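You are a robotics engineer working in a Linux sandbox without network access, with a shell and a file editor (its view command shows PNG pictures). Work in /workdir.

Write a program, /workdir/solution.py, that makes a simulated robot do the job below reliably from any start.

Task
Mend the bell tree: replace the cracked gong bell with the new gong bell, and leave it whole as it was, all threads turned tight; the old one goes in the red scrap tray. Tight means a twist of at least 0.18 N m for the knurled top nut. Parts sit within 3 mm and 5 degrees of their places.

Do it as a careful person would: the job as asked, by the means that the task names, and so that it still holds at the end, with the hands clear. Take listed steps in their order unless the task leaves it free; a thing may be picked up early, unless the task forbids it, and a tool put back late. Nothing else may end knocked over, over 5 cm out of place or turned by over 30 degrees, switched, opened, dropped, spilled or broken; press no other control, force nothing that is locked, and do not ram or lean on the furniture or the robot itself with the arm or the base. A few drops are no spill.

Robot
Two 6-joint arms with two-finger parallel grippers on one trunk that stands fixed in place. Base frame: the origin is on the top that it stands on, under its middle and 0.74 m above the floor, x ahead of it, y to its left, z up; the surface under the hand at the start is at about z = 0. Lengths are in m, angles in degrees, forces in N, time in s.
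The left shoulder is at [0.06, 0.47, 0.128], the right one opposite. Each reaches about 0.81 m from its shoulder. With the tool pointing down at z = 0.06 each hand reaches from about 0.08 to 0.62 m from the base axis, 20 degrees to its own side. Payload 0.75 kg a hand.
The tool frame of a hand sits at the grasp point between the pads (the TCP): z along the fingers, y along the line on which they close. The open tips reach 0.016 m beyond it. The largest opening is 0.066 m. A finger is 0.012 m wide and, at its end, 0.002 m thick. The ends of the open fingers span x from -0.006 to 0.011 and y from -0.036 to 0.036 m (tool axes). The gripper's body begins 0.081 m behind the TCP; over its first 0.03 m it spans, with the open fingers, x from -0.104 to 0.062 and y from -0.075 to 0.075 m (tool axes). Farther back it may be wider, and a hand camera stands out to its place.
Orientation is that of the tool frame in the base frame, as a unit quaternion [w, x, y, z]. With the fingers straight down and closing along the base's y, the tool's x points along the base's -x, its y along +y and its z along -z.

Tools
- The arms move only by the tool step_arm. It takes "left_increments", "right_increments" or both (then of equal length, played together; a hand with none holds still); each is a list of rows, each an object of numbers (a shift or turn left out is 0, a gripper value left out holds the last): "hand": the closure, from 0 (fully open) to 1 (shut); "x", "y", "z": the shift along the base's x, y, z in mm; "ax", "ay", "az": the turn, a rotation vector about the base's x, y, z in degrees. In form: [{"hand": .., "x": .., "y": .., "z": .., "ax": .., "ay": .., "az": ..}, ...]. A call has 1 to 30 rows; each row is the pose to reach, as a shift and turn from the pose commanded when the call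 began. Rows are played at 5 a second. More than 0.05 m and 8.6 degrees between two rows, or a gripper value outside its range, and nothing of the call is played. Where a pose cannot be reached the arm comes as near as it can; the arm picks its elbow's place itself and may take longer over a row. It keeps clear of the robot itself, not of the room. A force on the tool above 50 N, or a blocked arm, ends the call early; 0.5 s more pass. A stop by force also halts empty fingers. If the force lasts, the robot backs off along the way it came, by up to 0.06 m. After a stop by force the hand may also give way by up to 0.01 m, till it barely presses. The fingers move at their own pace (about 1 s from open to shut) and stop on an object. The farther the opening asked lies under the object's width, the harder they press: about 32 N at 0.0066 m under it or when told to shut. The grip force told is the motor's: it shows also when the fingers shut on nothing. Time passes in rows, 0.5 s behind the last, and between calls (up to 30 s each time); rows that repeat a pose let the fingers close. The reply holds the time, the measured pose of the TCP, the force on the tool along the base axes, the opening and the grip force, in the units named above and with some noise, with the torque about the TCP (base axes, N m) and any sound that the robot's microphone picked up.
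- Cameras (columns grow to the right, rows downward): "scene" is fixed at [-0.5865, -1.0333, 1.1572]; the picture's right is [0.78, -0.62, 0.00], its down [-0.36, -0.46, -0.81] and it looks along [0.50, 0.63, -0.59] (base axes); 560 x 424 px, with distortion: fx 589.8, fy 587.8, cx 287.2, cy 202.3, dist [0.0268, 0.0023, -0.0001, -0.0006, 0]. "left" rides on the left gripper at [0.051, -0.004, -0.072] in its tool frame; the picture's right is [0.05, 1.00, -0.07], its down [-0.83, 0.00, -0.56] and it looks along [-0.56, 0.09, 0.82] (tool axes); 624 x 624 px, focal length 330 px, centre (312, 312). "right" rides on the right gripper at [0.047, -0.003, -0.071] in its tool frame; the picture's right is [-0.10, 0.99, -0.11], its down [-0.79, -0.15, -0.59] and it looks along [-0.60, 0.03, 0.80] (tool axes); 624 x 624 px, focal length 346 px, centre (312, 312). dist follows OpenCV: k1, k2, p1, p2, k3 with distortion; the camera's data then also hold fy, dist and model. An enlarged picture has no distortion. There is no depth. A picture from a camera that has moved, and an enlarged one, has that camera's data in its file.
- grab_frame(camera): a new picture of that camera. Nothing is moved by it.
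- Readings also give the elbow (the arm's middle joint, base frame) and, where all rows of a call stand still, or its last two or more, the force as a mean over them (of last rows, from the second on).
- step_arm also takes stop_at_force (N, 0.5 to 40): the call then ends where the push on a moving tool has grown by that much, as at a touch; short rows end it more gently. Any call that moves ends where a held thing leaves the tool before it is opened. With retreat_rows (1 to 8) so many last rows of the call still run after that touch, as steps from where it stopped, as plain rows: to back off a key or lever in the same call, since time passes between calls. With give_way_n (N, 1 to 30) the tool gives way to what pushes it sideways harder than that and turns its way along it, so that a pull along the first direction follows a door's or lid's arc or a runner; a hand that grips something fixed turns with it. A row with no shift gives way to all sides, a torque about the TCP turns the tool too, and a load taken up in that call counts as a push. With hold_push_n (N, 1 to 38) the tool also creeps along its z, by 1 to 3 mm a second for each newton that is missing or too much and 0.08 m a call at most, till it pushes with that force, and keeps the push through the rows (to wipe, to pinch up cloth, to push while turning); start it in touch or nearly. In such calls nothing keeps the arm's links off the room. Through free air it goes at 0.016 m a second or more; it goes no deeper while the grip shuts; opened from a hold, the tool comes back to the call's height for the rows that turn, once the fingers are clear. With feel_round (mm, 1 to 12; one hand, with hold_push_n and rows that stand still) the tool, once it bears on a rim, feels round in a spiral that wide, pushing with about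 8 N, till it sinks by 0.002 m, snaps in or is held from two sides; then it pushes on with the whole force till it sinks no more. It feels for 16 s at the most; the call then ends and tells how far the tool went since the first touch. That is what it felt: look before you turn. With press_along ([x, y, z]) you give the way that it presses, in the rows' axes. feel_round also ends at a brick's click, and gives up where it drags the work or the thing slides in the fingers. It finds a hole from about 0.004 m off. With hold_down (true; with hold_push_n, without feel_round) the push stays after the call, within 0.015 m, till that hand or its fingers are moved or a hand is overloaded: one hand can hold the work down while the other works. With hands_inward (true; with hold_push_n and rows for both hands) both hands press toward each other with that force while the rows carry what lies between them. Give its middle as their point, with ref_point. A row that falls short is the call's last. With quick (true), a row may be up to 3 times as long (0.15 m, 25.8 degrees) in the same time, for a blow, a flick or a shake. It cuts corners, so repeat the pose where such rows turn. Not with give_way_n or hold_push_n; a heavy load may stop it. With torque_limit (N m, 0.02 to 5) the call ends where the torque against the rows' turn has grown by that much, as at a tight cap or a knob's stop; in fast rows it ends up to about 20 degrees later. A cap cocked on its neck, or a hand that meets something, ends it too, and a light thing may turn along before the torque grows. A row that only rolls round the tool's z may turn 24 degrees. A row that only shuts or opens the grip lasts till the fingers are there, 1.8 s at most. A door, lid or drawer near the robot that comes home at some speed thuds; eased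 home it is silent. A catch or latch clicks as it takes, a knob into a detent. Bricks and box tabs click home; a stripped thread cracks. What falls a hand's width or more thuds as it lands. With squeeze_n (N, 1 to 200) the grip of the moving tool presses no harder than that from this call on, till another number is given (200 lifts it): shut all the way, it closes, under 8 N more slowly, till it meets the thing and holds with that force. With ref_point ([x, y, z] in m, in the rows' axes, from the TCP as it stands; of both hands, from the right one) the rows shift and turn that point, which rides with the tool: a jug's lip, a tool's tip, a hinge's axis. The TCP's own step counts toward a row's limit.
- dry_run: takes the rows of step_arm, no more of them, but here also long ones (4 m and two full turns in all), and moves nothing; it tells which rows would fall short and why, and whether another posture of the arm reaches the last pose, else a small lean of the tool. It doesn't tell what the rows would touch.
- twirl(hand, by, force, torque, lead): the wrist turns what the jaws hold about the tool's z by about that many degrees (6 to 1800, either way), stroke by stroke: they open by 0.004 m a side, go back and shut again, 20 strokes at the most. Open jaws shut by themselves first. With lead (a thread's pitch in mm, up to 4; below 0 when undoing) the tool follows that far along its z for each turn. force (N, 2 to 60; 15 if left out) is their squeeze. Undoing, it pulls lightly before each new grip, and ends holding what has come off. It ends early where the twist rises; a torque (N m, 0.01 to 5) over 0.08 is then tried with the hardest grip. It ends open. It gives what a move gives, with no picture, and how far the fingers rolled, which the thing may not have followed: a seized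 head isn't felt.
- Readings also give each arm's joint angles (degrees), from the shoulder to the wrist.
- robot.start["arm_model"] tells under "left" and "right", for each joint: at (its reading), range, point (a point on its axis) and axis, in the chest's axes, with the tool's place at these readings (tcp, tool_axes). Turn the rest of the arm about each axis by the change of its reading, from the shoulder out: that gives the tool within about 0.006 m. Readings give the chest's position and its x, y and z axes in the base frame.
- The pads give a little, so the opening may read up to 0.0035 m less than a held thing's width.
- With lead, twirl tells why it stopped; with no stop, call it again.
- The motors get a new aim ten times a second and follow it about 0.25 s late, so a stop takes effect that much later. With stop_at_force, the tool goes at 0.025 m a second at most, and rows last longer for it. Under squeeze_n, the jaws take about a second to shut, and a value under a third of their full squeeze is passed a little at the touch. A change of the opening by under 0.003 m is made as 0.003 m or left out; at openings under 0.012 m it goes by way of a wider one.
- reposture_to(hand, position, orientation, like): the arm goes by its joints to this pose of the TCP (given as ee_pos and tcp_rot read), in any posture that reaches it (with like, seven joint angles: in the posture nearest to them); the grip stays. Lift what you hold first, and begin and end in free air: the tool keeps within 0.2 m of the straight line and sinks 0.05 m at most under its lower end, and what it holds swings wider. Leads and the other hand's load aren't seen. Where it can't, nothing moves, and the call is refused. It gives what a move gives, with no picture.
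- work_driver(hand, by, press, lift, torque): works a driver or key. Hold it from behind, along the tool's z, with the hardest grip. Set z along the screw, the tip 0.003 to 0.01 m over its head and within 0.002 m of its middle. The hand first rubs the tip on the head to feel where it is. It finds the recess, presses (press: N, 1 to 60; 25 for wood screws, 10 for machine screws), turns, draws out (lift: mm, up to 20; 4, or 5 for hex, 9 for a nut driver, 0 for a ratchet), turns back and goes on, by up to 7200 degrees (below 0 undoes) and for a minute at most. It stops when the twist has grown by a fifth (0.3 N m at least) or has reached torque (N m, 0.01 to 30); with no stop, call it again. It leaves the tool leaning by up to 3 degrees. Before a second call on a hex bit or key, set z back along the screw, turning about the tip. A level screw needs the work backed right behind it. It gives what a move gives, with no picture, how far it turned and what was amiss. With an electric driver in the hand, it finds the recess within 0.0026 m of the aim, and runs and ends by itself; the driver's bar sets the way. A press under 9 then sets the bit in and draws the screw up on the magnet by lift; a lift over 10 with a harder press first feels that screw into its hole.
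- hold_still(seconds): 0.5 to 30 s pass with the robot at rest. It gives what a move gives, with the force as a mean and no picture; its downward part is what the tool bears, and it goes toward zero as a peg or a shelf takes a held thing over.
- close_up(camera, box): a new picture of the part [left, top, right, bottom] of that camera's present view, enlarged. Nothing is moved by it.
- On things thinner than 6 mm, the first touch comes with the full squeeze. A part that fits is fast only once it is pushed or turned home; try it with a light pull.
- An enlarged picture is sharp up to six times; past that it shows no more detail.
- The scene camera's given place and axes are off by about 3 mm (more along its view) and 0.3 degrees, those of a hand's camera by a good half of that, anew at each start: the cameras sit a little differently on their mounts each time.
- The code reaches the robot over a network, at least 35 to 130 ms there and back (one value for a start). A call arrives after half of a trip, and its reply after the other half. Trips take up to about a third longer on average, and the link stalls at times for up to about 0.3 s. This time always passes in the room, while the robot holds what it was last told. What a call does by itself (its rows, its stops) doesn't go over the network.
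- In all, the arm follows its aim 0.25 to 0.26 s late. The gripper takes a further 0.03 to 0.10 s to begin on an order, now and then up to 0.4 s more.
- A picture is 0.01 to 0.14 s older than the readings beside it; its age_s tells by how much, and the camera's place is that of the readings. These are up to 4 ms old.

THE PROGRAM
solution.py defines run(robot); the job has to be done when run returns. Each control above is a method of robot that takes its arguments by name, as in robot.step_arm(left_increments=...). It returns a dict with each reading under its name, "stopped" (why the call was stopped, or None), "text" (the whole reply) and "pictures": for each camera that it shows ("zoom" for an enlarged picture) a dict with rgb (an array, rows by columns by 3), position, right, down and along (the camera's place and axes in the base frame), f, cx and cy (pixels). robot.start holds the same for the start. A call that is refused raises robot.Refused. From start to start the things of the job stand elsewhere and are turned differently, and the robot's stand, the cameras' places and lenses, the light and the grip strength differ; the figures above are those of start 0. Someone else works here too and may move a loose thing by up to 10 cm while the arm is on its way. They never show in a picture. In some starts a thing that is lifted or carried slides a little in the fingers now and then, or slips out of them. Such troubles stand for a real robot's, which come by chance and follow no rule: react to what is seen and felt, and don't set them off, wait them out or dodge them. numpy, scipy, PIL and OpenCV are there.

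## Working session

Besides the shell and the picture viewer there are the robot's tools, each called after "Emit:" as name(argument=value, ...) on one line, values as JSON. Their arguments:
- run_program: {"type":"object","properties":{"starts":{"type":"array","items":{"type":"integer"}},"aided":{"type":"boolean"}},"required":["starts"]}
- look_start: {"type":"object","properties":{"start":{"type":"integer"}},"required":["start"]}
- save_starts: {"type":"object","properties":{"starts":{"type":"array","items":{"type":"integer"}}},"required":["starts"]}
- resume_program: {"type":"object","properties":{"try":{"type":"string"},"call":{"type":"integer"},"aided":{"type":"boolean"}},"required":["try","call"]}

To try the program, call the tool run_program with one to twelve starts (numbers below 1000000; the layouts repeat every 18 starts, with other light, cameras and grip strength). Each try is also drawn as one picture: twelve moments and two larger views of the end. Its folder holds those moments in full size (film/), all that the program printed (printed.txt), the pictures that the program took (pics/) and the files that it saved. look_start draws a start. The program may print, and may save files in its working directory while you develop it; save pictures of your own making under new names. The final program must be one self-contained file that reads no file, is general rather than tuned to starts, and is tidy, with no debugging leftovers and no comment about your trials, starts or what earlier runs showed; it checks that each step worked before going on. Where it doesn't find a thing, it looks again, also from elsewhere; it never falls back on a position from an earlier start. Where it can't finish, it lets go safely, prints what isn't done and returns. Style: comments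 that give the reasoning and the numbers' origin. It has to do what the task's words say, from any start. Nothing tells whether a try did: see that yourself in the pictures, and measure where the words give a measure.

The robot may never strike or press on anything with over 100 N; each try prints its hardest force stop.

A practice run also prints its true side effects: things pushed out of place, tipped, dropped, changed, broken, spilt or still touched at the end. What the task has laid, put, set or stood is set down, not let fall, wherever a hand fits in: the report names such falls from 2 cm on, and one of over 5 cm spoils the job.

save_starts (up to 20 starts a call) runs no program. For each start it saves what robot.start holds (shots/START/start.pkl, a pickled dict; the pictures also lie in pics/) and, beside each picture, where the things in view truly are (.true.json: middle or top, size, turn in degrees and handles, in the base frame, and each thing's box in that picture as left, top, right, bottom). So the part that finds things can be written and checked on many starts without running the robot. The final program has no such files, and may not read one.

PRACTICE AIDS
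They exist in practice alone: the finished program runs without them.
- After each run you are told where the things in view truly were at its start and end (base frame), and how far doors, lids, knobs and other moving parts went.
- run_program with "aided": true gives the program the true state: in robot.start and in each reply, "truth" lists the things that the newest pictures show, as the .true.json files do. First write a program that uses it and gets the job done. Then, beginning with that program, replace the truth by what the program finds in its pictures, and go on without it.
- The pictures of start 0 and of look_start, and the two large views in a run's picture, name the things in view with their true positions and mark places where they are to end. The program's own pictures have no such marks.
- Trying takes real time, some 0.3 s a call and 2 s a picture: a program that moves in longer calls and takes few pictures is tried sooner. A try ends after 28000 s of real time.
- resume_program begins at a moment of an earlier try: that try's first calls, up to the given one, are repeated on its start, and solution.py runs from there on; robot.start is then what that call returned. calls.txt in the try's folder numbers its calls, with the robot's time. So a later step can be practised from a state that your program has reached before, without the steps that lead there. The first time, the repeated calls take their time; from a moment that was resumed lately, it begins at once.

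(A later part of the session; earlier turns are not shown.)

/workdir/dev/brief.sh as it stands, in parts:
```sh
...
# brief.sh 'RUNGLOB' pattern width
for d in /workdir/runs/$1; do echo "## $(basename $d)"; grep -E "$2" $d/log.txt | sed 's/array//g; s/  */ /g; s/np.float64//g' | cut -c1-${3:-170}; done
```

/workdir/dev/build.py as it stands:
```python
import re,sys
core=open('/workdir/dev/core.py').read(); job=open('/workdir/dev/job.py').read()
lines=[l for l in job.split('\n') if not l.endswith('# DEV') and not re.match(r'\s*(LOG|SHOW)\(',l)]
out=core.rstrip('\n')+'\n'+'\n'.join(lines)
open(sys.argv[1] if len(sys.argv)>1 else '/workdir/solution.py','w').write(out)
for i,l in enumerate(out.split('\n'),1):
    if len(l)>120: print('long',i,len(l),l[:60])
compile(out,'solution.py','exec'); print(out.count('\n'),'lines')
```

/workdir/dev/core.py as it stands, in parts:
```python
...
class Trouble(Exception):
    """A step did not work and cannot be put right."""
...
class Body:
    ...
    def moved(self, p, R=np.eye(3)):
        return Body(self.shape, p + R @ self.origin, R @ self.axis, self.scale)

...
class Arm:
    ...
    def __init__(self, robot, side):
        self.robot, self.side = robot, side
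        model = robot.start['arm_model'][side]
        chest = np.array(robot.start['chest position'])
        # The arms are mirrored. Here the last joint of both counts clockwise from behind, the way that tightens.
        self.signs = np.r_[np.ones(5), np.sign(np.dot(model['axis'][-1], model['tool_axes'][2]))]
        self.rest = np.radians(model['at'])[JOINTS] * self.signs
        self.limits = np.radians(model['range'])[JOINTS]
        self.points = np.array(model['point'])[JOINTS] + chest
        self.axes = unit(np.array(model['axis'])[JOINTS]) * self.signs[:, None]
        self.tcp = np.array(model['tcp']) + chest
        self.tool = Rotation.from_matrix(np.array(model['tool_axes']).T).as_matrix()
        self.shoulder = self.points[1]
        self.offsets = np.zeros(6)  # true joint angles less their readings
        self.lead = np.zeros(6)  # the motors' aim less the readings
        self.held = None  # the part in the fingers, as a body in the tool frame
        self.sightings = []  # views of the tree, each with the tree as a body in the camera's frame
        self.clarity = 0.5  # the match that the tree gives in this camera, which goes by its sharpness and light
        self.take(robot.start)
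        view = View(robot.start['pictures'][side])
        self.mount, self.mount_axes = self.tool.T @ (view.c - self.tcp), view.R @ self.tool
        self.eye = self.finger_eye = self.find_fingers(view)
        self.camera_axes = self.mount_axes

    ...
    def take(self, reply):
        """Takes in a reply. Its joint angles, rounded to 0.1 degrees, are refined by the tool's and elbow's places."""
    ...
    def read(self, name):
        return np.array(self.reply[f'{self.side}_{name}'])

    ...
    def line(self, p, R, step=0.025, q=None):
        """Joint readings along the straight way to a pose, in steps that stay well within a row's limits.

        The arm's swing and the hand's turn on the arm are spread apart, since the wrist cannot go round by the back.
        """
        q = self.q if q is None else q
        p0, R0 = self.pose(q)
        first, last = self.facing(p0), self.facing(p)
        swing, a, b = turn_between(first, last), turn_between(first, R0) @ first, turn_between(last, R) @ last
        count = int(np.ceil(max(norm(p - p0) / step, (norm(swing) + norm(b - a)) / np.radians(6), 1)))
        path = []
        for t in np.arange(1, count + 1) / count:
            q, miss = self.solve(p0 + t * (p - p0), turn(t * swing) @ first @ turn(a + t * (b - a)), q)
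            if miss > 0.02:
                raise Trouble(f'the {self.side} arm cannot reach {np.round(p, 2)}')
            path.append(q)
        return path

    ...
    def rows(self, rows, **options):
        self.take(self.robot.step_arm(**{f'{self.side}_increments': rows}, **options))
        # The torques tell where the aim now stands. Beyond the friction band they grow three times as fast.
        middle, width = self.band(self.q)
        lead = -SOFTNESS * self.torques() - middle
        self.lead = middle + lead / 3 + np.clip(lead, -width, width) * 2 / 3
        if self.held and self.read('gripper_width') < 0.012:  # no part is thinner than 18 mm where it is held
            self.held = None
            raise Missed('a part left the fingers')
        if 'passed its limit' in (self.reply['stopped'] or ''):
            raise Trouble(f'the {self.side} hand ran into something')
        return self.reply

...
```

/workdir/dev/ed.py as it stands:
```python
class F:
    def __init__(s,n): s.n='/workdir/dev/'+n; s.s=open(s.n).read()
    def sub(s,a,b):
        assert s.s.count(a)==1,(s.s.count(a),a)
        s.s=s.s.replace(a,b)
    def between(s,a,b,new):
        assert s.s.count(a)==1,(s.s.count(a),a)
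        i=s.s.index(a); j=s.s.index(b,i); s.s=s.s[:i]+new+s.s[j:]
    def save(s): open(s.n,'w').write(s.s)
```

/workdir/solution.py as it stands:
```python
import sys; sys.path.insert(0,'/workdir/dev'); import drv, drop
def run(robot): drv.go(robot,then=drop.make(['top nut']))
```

Emit:
run_program(starts=[135,138,3,8], aided=true)

```text
start 135: the program ran to its end; ended at 1129 s after 536 calls; force stops 0; side effects: none; picture: runs/056_start135/film.png
truly, at the start (base frame, m): bell tree foot middle [0.288, -0.081, 0.093], turned -91.0 degrees; largest gong bell middle [0.288, -0.081, 0.052], turned -91.0 degrees; large gong bell middle [0.288, -0.081, 0.079], turned -91.0 degrees; new gong bell middle [0.3, -0.296, 0.021], turned -91.0 degrees; small gong bell middle [0.288, -0.081, 0.133], turned -91.0 degrees; smallest gong bell middle [0.288, -0.081, 0.16], turned -91.0 degrees; knurled top nut middle [0.288, -0.081, 0.197], turned -91.0 degrees; cracked gong bell middle [0.288, -0.081, 0.106], turned -91.0 degrees; red scrap tray top [0.239, 0.189, 0.004], turned -87.0 degrees; red scrap tray middle [0.239, 0.189, 0.006], turned -87.0 degrees; spares tray middle [0.34, -0.298, 0.006], turned -53.0 degrees; leaflet middle [0.554, -0.076, 0.13], turned -81.0 degrees
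truly, at the end (base frame, m): bell tree foot middle [0.288, -0.082, 0.093], turned -91.0 degrees; largest gong bell middle [0.288, -0.082, 0.052], turned -92.0 degrees; large gong bell middle [0.288, -0.082, 0.079], turned -92.0 degrees; new gong bell middle [0.287, -0.082, 0.106], turned -69.0 degrees; small gong bell middle [0.287, -0.082, 0.133], turned -91.0 degrees; smallest gong bell middle [0.287, -0.082, 0.16], turned -91.0 degrees; knurled top nut middle [0.288, -0.082, 0.197], turned 80.0 degrees; cracked gong bell middle [0.251, 0.194, 0.021], turned -80.0 degrees; red scrap tray top [0.239, 0.189, 0.004], turned -87.0 degrees; spares tray middle [0.34, -0.298, 0.006], turned -53.0 degrees; red scrap tray middle [0.239, 0.189, 0.006], turned -87.0 degrees; yellow t-shirt middle [0.553, -0.499, 0.034], its own corners (two of the hem, then the upper outer ends) [[0.535, -0.422, 0.003], [0.556, -0.492, 0.003], [0.465, -0.565, 0.003], [0.619, -0.432, 0.003]], the middle of its top edge [0.547, -0.585, 0.007], 20% lying open; clothes basket middle [0.544, -0.498, 0.038], turned -170.0 degrees
Looking again: a part left the fingers.
The new bell is on the tree, the top nut is tight and the cracked bell lies in the red tray.

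start 138: the program ran to its end; ended at 1349 s after 613 calls; force stops 0; side effects: none; picture: runs/056_start138/film.png
truly, at the start (base frame, m): bell tree foot middle [0.295, -0.047, 0.085], turned -108.0 degrees; largest gong bell middle [0.295, -0.047, 0.045], turned -108.0 degrees; large gong bell middle [0.295, -0.047, 0.072], turned -108.0 degrees; new gong bell middle [0.243, -0.256, 0.014], turned -108.0 degrees; small gong bell middle [0.295, -0.047, 0.124], turned -108.0 degrees; smallest gong bell middle [0.295, -0.047, 0.151], turned -108.0 degrees; knurled top nut middle [0.295, -0.047, 0.186], turned -108.0 degrees; cracked gong bell middle [0.295, -0.047, 0.098], turned -108.0 degrees; red scrap tray top [0.321, 0.195, -0.002], turned -108.0 degrees; red scrap tray middle [0.321, 0.195, 0.0], turned -108.0 degrees; spares tray middle [0.212, -0.274, 0.0], turned -90.0 degrees; leaflet middle [0.578, 0.102, 0.125], turned -93.0 degrees
truly, at the end (base frame, m): bell tree foot middle [0.294, -0.051, 0.085], turned -111.0 degrees; largest gong bell middle [0.294, -0.051, 0.045], turned -111.0 degrees; large gong bell middle [0.294, -0.051, 0.072], turned -112.0 degrees; new gong bell middle [0.294, -0.052, 0.098], turned -102.0 degrees; small gong bell middle [0.294, -0.051, 0.124], turned -118.0 degrees; smallest gong bell middle [0.294, -0.051, 0.151], turned -95.0 degrees; knurled top nut middle [0.294, -0.051, 0.186], turned -165.0 degrees; cracked gong bell middle [0.325, 0.2, 0.014], turned -87.0 degrees; red scrap tray top [0.322, 0.195, -0.002], turned -108.0 degrees; yellow t-shirt middle [0.432, -0.538, 0.028], its own corners (two of the hem, then the upper outer ends) [[0.436, -0.458, -0.003], [0.437, -0.531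, -0.003], [0.33, -0.577, -0.003], [0.514, -0.491, -0.003]], the middle of its top edge [0.401, -0.619, 0.001], 21% lying open; clothes basket middle [0.423, -0.534, 0.032], turned 174.0 degrees; spares tray middle [0.212, -0.273, 0.0], turned -90.0 degrees; red scrap tray middle [0.322, 0.195, 0.0], turned -108.0 degrees
Looking again: a part left the fingers.
Looking again: the fingers missed the smallest bell.
The new bell is on the tree, the top nut is tight and the cracked bell lies in the red tray.

start 3: the program ran to its end; ended at 1121 s after 536 calls; force stops 0; side effects: none; picture: runs/056_start3/film.png
truly, at the start (base frame, m): bell tree foot middle [0.322, 0.093, 0.092], turned -108.0 degrees; largest gong bell middle [0.322, 0.093, 0.05], turned -108.0 degrees; large gong bell middle [0.322, 0.093, 0.078], turned -108.0 degrees; new gong bell middle [0.271, -0.116, 0.017], turned -108.0 degrees; small gong bell middle [0.322, 0.093, 0.134], turned -108.0 degrees; smallest gong bell middle [0.322, 0.093, 0.162], turned -108.0 degrees; knurled top nut middle [0.322, 0.093, 0.199], turned -108.0 degrees; cracked gong bell middle [0.322, 0.093, 0.106], turned -108.0 degrees; red scrap tray top [0.288, 0.315, 0.0], turned -94.0 degrees; red scrap tray middle [0.288, 0.315, 0.002], turned -94.0 degrees; yellow t-shirt middle [0.512, -0.469, 0.029], its own corners (two of the hem, then the upper outer ends) [[0.506, -0.39, -0.001], [0.515, -0.462, -0.001], [0.415, -0.521, -0.002], [0.588, -0.413, -0.002]], the middle of its top edge [0.491, -0.553, 0.002], 20% lying open; clothes basket middle [0.503, -0.467, 0.031], turned -179.0 degrees
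truly, at the end (base frame, m): bell tree foot middle [0.315, 0.099, 0.092], turned -109.0 degrees; largest gong bell middle [0.315, 0.099, 0.05], turned -109.0 degrees; large gong bell middle [0.315, 0.098, 0.078], turned -110.0 degrees; new gong bell middle [0.315, 0.099, 0.106], turned -105.0 degrees; small gong bell middle [0.315, 0.098, 0.134], turned -109.0 degrees; smallest gong bell middle [0.315, 0.098, 0.162], turned -110.0 degrees; knurled top nut middle [0.315, 0.099, 0.199], turned -6.0 degrees; cracked gong bell middle [0.288, 0.325, 0.017], turned -83.0 degrees; red scrap tray top [0.288, 0.315, 0.0], turned -94.0 degrees; red scrap tray middle [0.288, 0.315, 0.002], turned -94.0 degrees; yellow t-shirt middle [0.512, -0.469, 0.029], its own corners (two of the hem, then the upper outer ends) [[0.506, -0.39, -0.001], [0.515, -0.462, -0.001], [0.415, -0.521, -0.002], [0.588, -0.413, -0.002]], the middle of its top edge [0.491, -0.553, 0.002], 20% lying open; clothes basket middle [0.503, -0.467, 0.031], turned -179.0 degrees; spares tray middle [0.29, -0.138, 0.002], turned -95.0 degrees
Looking again: a part left the fingers.
The new bell is on the tree, the top nut is tight and the cracked bell lies in the red tray.

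start 8: the program ran to its end; ended at 1260 s after 572 calls; force stops 0; side effects: none; picture: runs/056_start8/film.png
truly, at the start (base frame, m): bell tree foot middle [0.224, -0.003, 0.098], turned -108.0 degrees; largest gong bell middle [0.224, -0.003, 0.056], turned -108.0 degrees; large gong bell middle [0.224, -0.003, 0.084], turned -108.0 degrees; new gong bell middle [0.17, -0.212, 0.023], turned -108.0 degrees; small gong bell middle [0.224, -0.003, 0.14], turned -108.0 degrees; smallest gong bell middle [0.224, -0.003, 0.168], turned -108.0 degrees; knurled top nut middle [0.224, -0.003, 0.206], turned -108.0 degrees; cracked gong bell middle [0.224, -0.003, 0.112], turned -108.0 degrees; red scrap tray top [0.291, 0.212, 0.005], turned -107.0 degrees; yellow t-shirt middle [0.314, -0.541, 0.034], its own corners (two of the hem, then the upper outer ends) [[0.33, -0.462, 0.005], [0.316, -0.534, 0.005], [0.206, -0.564, 0.004], [0.403, -0.506, 0.004]], the middle of its top edge [0.269, -0.617, 0.009], 21% lying open; clothes basket middle [0.306, -0.535, 0.04], turned 166.0 degrees; red scrap tray middle [0.291, 0.212, 0.007], turned -107.0 degrees; leaflet middle [0.542, -0.014, 0.132], turned -106.0 degrees; spares tray middle [0.179, -0.251, 0.007], turned -150.0 degrees
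truly, at the end (base frame, m): bell tree foot middle [0.223, -0.005, 0.098], turned -108.0 degrees; largest gong bell middle [0.223, -0.005, 0.056], turned -109.0 degrees; large gong bell middle [0.223, -0.005, 0.084], turned -109.0 degrees; new gong bell middle [0.223, -0.005, 0.112], turned -106.0 degrees; small gong bell middle [0.223, -0.005, 0.14], turned -110.0 degrees; smallest gong bell middle [0.223, -0.005, 0.168], turned -109.0 degrees; knurled top nut middle [0.223, -0.005, 0.206], turned 108.0 degrees; cracked gong bell middle [0.292, 0.212, 0.023], turned -84.0 degrees; red scrap tray top [0.291, 0.212, 0.005], turned -107.0 degrees; yellow t-shirt middle [0.314, -0.541, 0.034], its own corners (two of the hem, then the upper outer ends) [[0.33, -0.462, 0.005], [0.316, -0.534, 0.005], [0.206, -0.564, 0.004], [0.403, -0.506, 0.004]], the middle of its top edge [0.269, -0.617, 0.009], 21% lying open; clothes basket middle [0.306, -0.535, 0.04], turned 166.0 degrees; spares tray middle [0.179, -0.251, 0.007], turned -150.0 degrees; red scrap tray middle [0.291, 0.212, 0.007], turned -107.0 degrees
Looking again: a part left the fingers.
Looking again: a part left the fingers.
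Looking again: the smallest bell is not where it was.
The new bell is on the tree, the top nut is tight and the cracked bell lies in the red tray.
```

```bash
cd /workdir && grep -B22 -A14 "MISSED the fingers" runs/056_start138/log.txt | sed 's/array//g; s/  */ /g; s/np.float64//g' | cut -c1-200; echo; grep -n -E "MISSED|=== step" runs/056_start8/log.txt; grep -B8 -A3 "MISSED" runs/056_start8/log.txt | sed 's/array//g; s/  */ /g; s/np.float64//g' | cut -c1-200 | tail -26
```

```text
seat [ 0.32 -1.01 0.91]
#403 step_ r (3, [0.9, 0.4, 8.8, 0.9, -0.4]) t 921.7 p [295.1 -44.2 144.9] F [0.42, 0.13, 5.81] T [-0.31, 0.03, -0.01] w 17.8 32.8 r 3.8 
#404 step_ r (5, [-0.8, -0.3, -0.0, -0.2, -0.0]) t 923.3 p [294.6 -43.2 144.6] F [-0.03, -0.28, 0.27] T [0.2, -0.12, -0.03] w 44.6 0.0 r 3.7 
#405 step_ r (3, [0, 0, 0, 0, 0]) t 924.5 p [294.6 -43.2 144.6] F [-0.08, -0.62, -0.16] T [0.21, -0.09, -0.05] w 44.6 0.1 r 3.7 
#406 step_ r (19, [2.1, 1.6, 64.3, 0.2, -0.1]) t 928.9 p [295.2 -41.7 209.8] F [-5.16, -9.51, -4.23] T [0.2, -0.14, 0.01] w 44.6 0.1 r 3.8 
#407 step_ r (12, [-57.3, -105.9, 34.2, 4.3, -2.4]) t 932.0 p [ 239.2 -144.9 241.7] F [3.72, 7.24, 3.42] T [-0.24, 0.09, -0.02] w 44.6 0.0 r 3.8 
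tree 0.39 1.01 0.83 [290.55 -46.57 174.64] [-0. -0.]
top small bell 0.39 0.68 height 118.42 118.59 [-0.6 0.06 -0. ] [ 0.02 -0.02]
=== step 6 after call 408 put_on smallest bell
approach right 0
#409 step_ r (17, [-238.6, -62.7, -100.8, -6.1, 0.8]) t 936.4 p [ 1.7 -210.2 150.8] F [0.17, 0.62, 2.88] T [-0.21, -0.11, 0.04] w 65.8 0.1 r 3.8 
found [(0.6, np.True_), (0.6, np.True_), (0.12, np.True_), (0.15, np.True_), (0.14, np.True_), (0.14, np.True_)]
part smallest bell [(0.6, ([ 0.83, -208.09, -12.09]), ([0., 0., 1.]))]
#411 step_ r (7, [-1.4, 1.3, -62.4, -0.6, 0.1]) t 939.5 p [ 0.4 -208.4 89. ] F [-0.14, 0.6, 3.06] T [-0.21, -0.14, 0.05] w 65.8 0.1 r 3.8 
found [(0.69, np.True_), (0.68, np.True_), (0.09, np.True_), (0.2, np.True_)]
part smallest bell [(0.69, ([ 1.36, -208.52, -12.1 ]), ([-0. , 0.01, 1. ]))]
#413 step_ r (4, [2.6, 3.4, -46.6, 0.1, -0.5]) t 941.7 p [ 1.2 -204.8 41.2] F [0.0, 0.9, 3.4] T [-0.18, 0.02, -0.07] w 44.6 0.0 r 4.1 
#414 step_ r (5, [-1.6, -0.5, -14.2, 0.2, 0.2]) t 943.3 p [ 0.6 -205.5 27.9] F [-0.25, 0.77, 3.6] T [-0.18, -0.07, 0.04] w 44.6 0.0 r 3.9 
#415 step_ r (3, [1.5, 3.4, 3.6, 0.7, 0.1]) t 944.5 p [ 1.1 -205.4 27.8] F [0.39, -3.16, 0.57] T [0.06, 0.04, 0.01] w 44.6 0.0 r 3.9 
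#416 step_ r (5, [-0.5, -0.1, -0.0, -0.0, -0.0]) t 946.1 p [ 1.5 -205.3 27.6] F [0.56, -2.59, 0.24] T [-0.06, -0.03, 0.06] w 0.0 23.9 r 3.9 
#417 step_ r (3, [0, 0, 0, 0, 0]) t 947.3 p [ 1.5 -205.3 27.6] F [0.8, -2.86, 0.72] T [-0.01, -0.03, 0.04] w 0.0 23.0 r 3.9 
width smallest bell 0.0 18.919343821495858
MISSED the fingers missed the smallest bell
#418 step_ r (16, [-0.7, -1.0, 186.6, 0.5, 0.7]) t 951.2 p [ 1. -204.8 209.9] F [-0.4, 0.29, -3.86] T [0.21, -0.01, -0.02] w 0.0 22.8 r 7.4 
#419 step_ r (4, [-1.7, 0.3, -4.6, -1.1, -0.5]) t 952.6 p [ -0.1 -205.1 209.2] F [1.04, -3.97, -2.66] T [0.02, -0.01, 0.02] w 49.7 0.1 r 3.9 
#420 step_ r (13, [242.5, 60.6, 31.0, 5.5, -1.0]) t 955.8 p [ 238.3 -143.9 239. ] F [-3.07, -5.73, -3.78] T [0.11, 0.0, 0.01] w 49.7 0.1 r 4.0 
tree 0.36 0.95 0.9 [291.2 -46.28 174.12] [-0.01 -0. ]
top smallest bell 0.36 0.11 height 147.33 145.62 [ 0.04 -0.02 0. ] [-0. -0.01]
#422 step_ r (18, [-283.8, -152.9, 41.2, -5.0, -0.1]) t 962.2 p [ -42.2 -296.8 281.1] F [0.85, -2.06, -4.44] T [0.21, 0.1, -0.03] w 49.7 0.0 r 4.0 
found [(0.03, np.True_), (0.7, np.True_)]
part smallest bell [(0.7, ([ 66.07, -264.64, -12.73]), ([-0., -0., 1.]))]
#424 step_ r (10, [118.7, 28.8, -0.7, -0.1, 0.4]) t 965.2 p [ 74.1 -269. 280.5] F [-0.69, -3.57, -3.68] T [-0.18, -0.05, 0.0] w 49.7 0.1 r 3.8 
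found [(0.05, np.True_), (0.62, np.True_)]
part smallest bell [(0.62, ([ 65.88, -263.74, -9.19]), ([-0., -0., 1.]))]
#426 step_ r (6, [-46.6, 17.7, -0.2, -0.0, -0.5]) t 967.5 p [ 28.6 -252. 280.6] F [0.47, -4.19, -3.44] T [-0.23, 0.06, -0.04] w 49.7 0.0 r 4.1 
found [(0.06, np.True_), (0.66, np.True_)]
part smallest bell [(0.66, ([ 65.63, -263.68, -12.93]), ([-0., -0., 1.]))]

39:=== step 0 after call 53 take_off top nut
161:MISSED a part left the fingers
204:MISSED a part left the fingers
365:=== step 1 after call 259 take_off smallest bell
392:=== step 2 after call 279 take_off small bell
421:=== step 3 after call 301 scrap cracked bell
457:=== step 4 after call 329 put_on new bell
499:=== step 5 after call 362 put_on small bell
541:=== step 6 after call 394 put_on smallest bell
549:MISSED the smallest bell is not where it was
602:=== step 7 after call 437 fasten top nut
--
part top nut [(0.6, ([311.17, -74.39, -0.62]), ([-0.91, -0.28, -0.29]))]
#171 step_ r (4, [-7.1, 15.0, -55.1, 0.0, -0.1]) t 416.4 p [308.2 -81.7 41.9] F [1.4, -0.1, 3.1] T [-0.13, 0.15, 0.05] w 35.9 0.1 r -166.7 
#172 step_ r (6, [-0.2, 1.6, -15.7, 0.0, -0.1]) t 418.2 p [308.4 -80.1 26.1] F [0.84, 0.4, 3.11] T [-0.18, 0.09, 0.11] w 35.9 0.1 r -167.6 
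#173 step_ r (5, [2.8, 1.7, 7.3, 0.7, -0.6]) t 419.8 p [308.2 -79.3 26.1] F [0.2, 0.16, 0.31] T [-0.08, 0.11, 0.1] w 24.3 33.0 r -168.1 
#174 step_ r (3, [0, 0, 0, 0, 0]) t 421.0 p [308.2 -79.3 26.1] F [0.12, 0.29, 0.19] T [-0.1, 0.08, 0.08] w 24.3 33.1 r -168.2 
width top nut 24.299999999999997 26.253616648618035
#175 step_ r (8, [1.2, 1.4, 49.5, 0.7, -0.6]) t 423.7 p [308.9 -78.7 66.9] F [0.27, 0.52, -4.94] T [-0.01, -0.11, -0.02] w 0.0 26.1 r -164.6 stopped in row 8 (right hand): the held thing left the tool
 > stopped in row 8 (right hand): the held thing left the tool; the commanded pose is now the measured one
MISSED a part left the fingers
#176 step_ r (16, [-3.0, -2.4, 150.9, -19.5, -9.6]) t 427.5 p [308.6 -80.1 219.5] F [-5.12, -8.45, -3.99] T [0.19, -0.06, 0.02] w 0.0 25.9 r -162.9 
#177 step_ r (16, [-0.4, -2.9, 18.0, -0.0, -0.2]) t 431.3 p [308.7 -79.2 227.8] F [6.1, 8.3, 2.7] T [-0.17, 0.1, 0.03] w 50.0 0.1 r -74.8 
#178 step_ r (15, [-1.2, -0.2, 4.9, -0.7, 1.0]) t 434.9 p [307.2 -80.2 232.8] F [3.94, 6.29, 1.23] T [-0.16, 0.03, -0.01] w 50.0 0.0 r 2.1 
--
=== step 6 after call 394 put_on smallest bell
approach right 0
#395 step_ r (17, [-184.8, -105.2, -100.7, -3.2, 0.1]) t 897.3 p [ 1.8 -219.6 160.6] F [-0.33, 0.09, 2.89] T [-0.22, 0.0, 0.01] w 65.6 0.2 r 1.8 
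found [(0.68, np.True_), (0.67, np.True_), (0.14, np.True_), (0.16, np.True_), (0.14, np.True_)]
part smallest bell [(0.68, ([ 1.32, -209.05, -2.18]), ([ 0., -0., 1.]))]
#397 step_ r (7, [-0.1, 3.5, -61.2, -0.6, 0.2]) t 900.1 p [ -0.3 -217.8 98.5] F [0.34, 0.62, 3.13] T [-0.24, -0.01, -0.05] w 65.6 0.0 r 2.1 
found [(0.06, np.True_), (0.7, np.True_), (0.13, np.True_), (0.7, np.True_)]
part smallest bell [(0.7, ([ -5.15, -154.44, -2.73]), ([0., 0., 1.]))]
MISSED the smallest bell is not where it was
#399 step_ r (13, [-1.2, 2.2, 136.1, -2.3, -0.9]) t 904.1 p [ -0. -215.2 230.1] F [0.7, -3.73, -3.63] T [0.21, -0.03, -0.02] w 65.6 0.1 r 3.2 
#400 step_ r (4, [-0.3, -7.8, 0.5, -0.1, 0.4]) t 905.5 p [ 0.1 -218.7 231.2] F [-1.15, 5.62, 1.95] T [0.16, -0.03, -0.01] w 49.7 0.1 r 1.6 
#401 step_ r (13, [189.3, 111.2, 18.3, 4.9, -0.5]) t 908.7 p [ 188.2 -112.6 246.7] F [-1.91, -6.23, -3.76] T [0.18, 0.02, -0.03] w 49.7 0.1 r 1.7 
```

```bash
cd /workdir && cat > /tmp/e.py <<'EOF'
import sys; sys.path.insert(0,'/workdir/dev')
from ed import F
f=F('core.py')
f.sub('''            raise Trouble(f'the {self.side} hand ran into something')
''','''            # One knock may come of a thing that has just been moved. More mean that something unseen is in the way.
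            self.knocks += 1
            raise (Missed if self.knocks == 1 else Trouble)(f'the {self.side} hand ran into something')
''')
f.sub('''        self.take(robot.start)
''','''        self.knocks = 0
        self.take(robot.start)
''')
f.sub("The arm's swing and the hand's turn on the arm are spread apart, since the wrist cannot go round by the back.","The hand's turn is counted apart from the arm's swing, since the wrist cannot go round by the back.")
f.save()
EOF
python3 /tmp/e.py && python3 dev/build.py && python3 -m pyflakes solution.py 2>&1 | head; grep -n -i -E "LOG|SHOW\(|DEV|open\(|pickle|truth|trial|\bstarts?\b|\bruns?\b" solution.py | grep -v -E "robot.start|np.log|morpholog"; grep -h "passed its limit" runs/054_start139/log.txt | head -2; sed -n 730,745p solution.py
```

```text
1544 lines
python3.13: No module named pyflakes
105:        # The silhouette runs where the line of sight is square to the skin's normal.
308:    """Slides the body's outline over the picture, up to `span` pixels each way, to where most edges run along it."""
610:        """Takes the joints along a path. Each aim runs ahead by the joint's friction, so that the joint arrives."""
765:# A stroke runs between these angles of the last joint, just short of its limits. It moves the nut by about 1.1 mm.
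1376:    # The steps. Each begins from wherever its part is, so it can be run again after a mishap.
1448:                # The nut cannot come to its seat in this stroke. At the thread's start it needs a push to catch.
1466:        raise Missed('the top nut did not run down its thread')
1532:def run(robot):
#188 step_ r (5, [25.9, -2.1, -46.7, 0.1, -0.5])  t 459.4 p [ 278.3 -184.3   61.7] F [-5.8, -8.0, 1.9] T [0.78, -0.49, 0.83] w 43.7 0.2 r -62.5 stopped in row 5 (right hand): the force on the tool passed its limit at 54 N (the readings are from after the stop); the commanded pose is now the measured one
      > stopped in row 5 (right hand): the force on the tool passed its limit at 54 N (the readings are from after the stop); the commanded pose is now the measured one
            for view, seen in arm.sightings:
                arm.place(view)
                waist = seen.at(WAIST) * x[3] / seen.scale
                off = view.R @ (x[:3] + x[3] * WAIST * UP - view.c) - waist
                rows += [off @ axes_about(unit(waist)) / MM / [0.3, 0.3, 0.7], (seen.axis @ view.R)[:2] / 0.003]
        return np.concatenate(rows)

    x = least_squares(misfit, np.r_[tree.origin[:2], 0, 1, np.zeros(12 * len(arms))], x_scale='jac').x
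    x = least_squares(misfit, x, loss='soft_l1', f_scale=2, x_scale='jac').x
    return Body(tree.shape, x[:3], UP, x[3]), np.abs(misfit(x)[len(x) - 3:].reshape(-1, 5)).max(1)


# --------------------------------------------------------------------------------------------------------- The job

# Where the hand takes its calibration pictures, as seen from its shoulder: short of the tree, to its left, height,
# tilt, roll. Each joint gets a spread of angles, and the fingertips stay 2 cm over the tree.
```

```bash
cd /workdir && cat > dev/lint.py <<'EOF'
import ast,builtins,re,collections
src=open('/workdir/solution.py').read(); t=ast.parse(src)
top=set(dir(builtins))
for n in t.body:
    if isinstance(n,(ast.FunctionDef,ast.ClassDef)): top.add(n.name)
    elif isinstance(n,(ast.Import,ast.ImportFrom)): top|={a.asname or a.name for a in n.names}
    else: top|={x.id for x in ast.walk(n) if isinstance(x,ast.Name) and isinstance(x.ctx,ast.Store)}
fs=[n for n in t.body if isinstance(n,ast.FunctionDef)]+[m for n in t.body if isinstance(n,ast.ClassDef) for m in n.body if isinstance(m,ast.FunctionDef)]
for f in fs:
    st={x.id for x in ast.walk(f) if isinstance(x,ast.Name) and isinstance(x.ctx,ast.Store)}|{x.arg for x in ast.walk(f) if isinstance(x,ast.arg)}|{x.name for x in ast.walk(f) if isinstance(x,(ast.FunctionDef,ast.ExceptHandler)) and x is not f and x.name}
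    ld={x.id for x in ast.walk(f) if isinstance(x,ast.Name) and isinstance(x.ctx,ast.Load)}
    if ld-st-top: print('undefined',f.name,ld-st-top)
    if st-ld-{'_','self'}: print('unused',f.name,st-ld-{'_','self'})
w=collections.Counter(re.findall(r'\w+',src))
print('once:',[f.name for f in fs if w[f.name]<2],[n for n in top-set(dir(builtins)) if w[n]<2])
EOF
python3 dev/lint.py; cp solution.py dev/old/solution_057.py
```

```text
once: [] []
```

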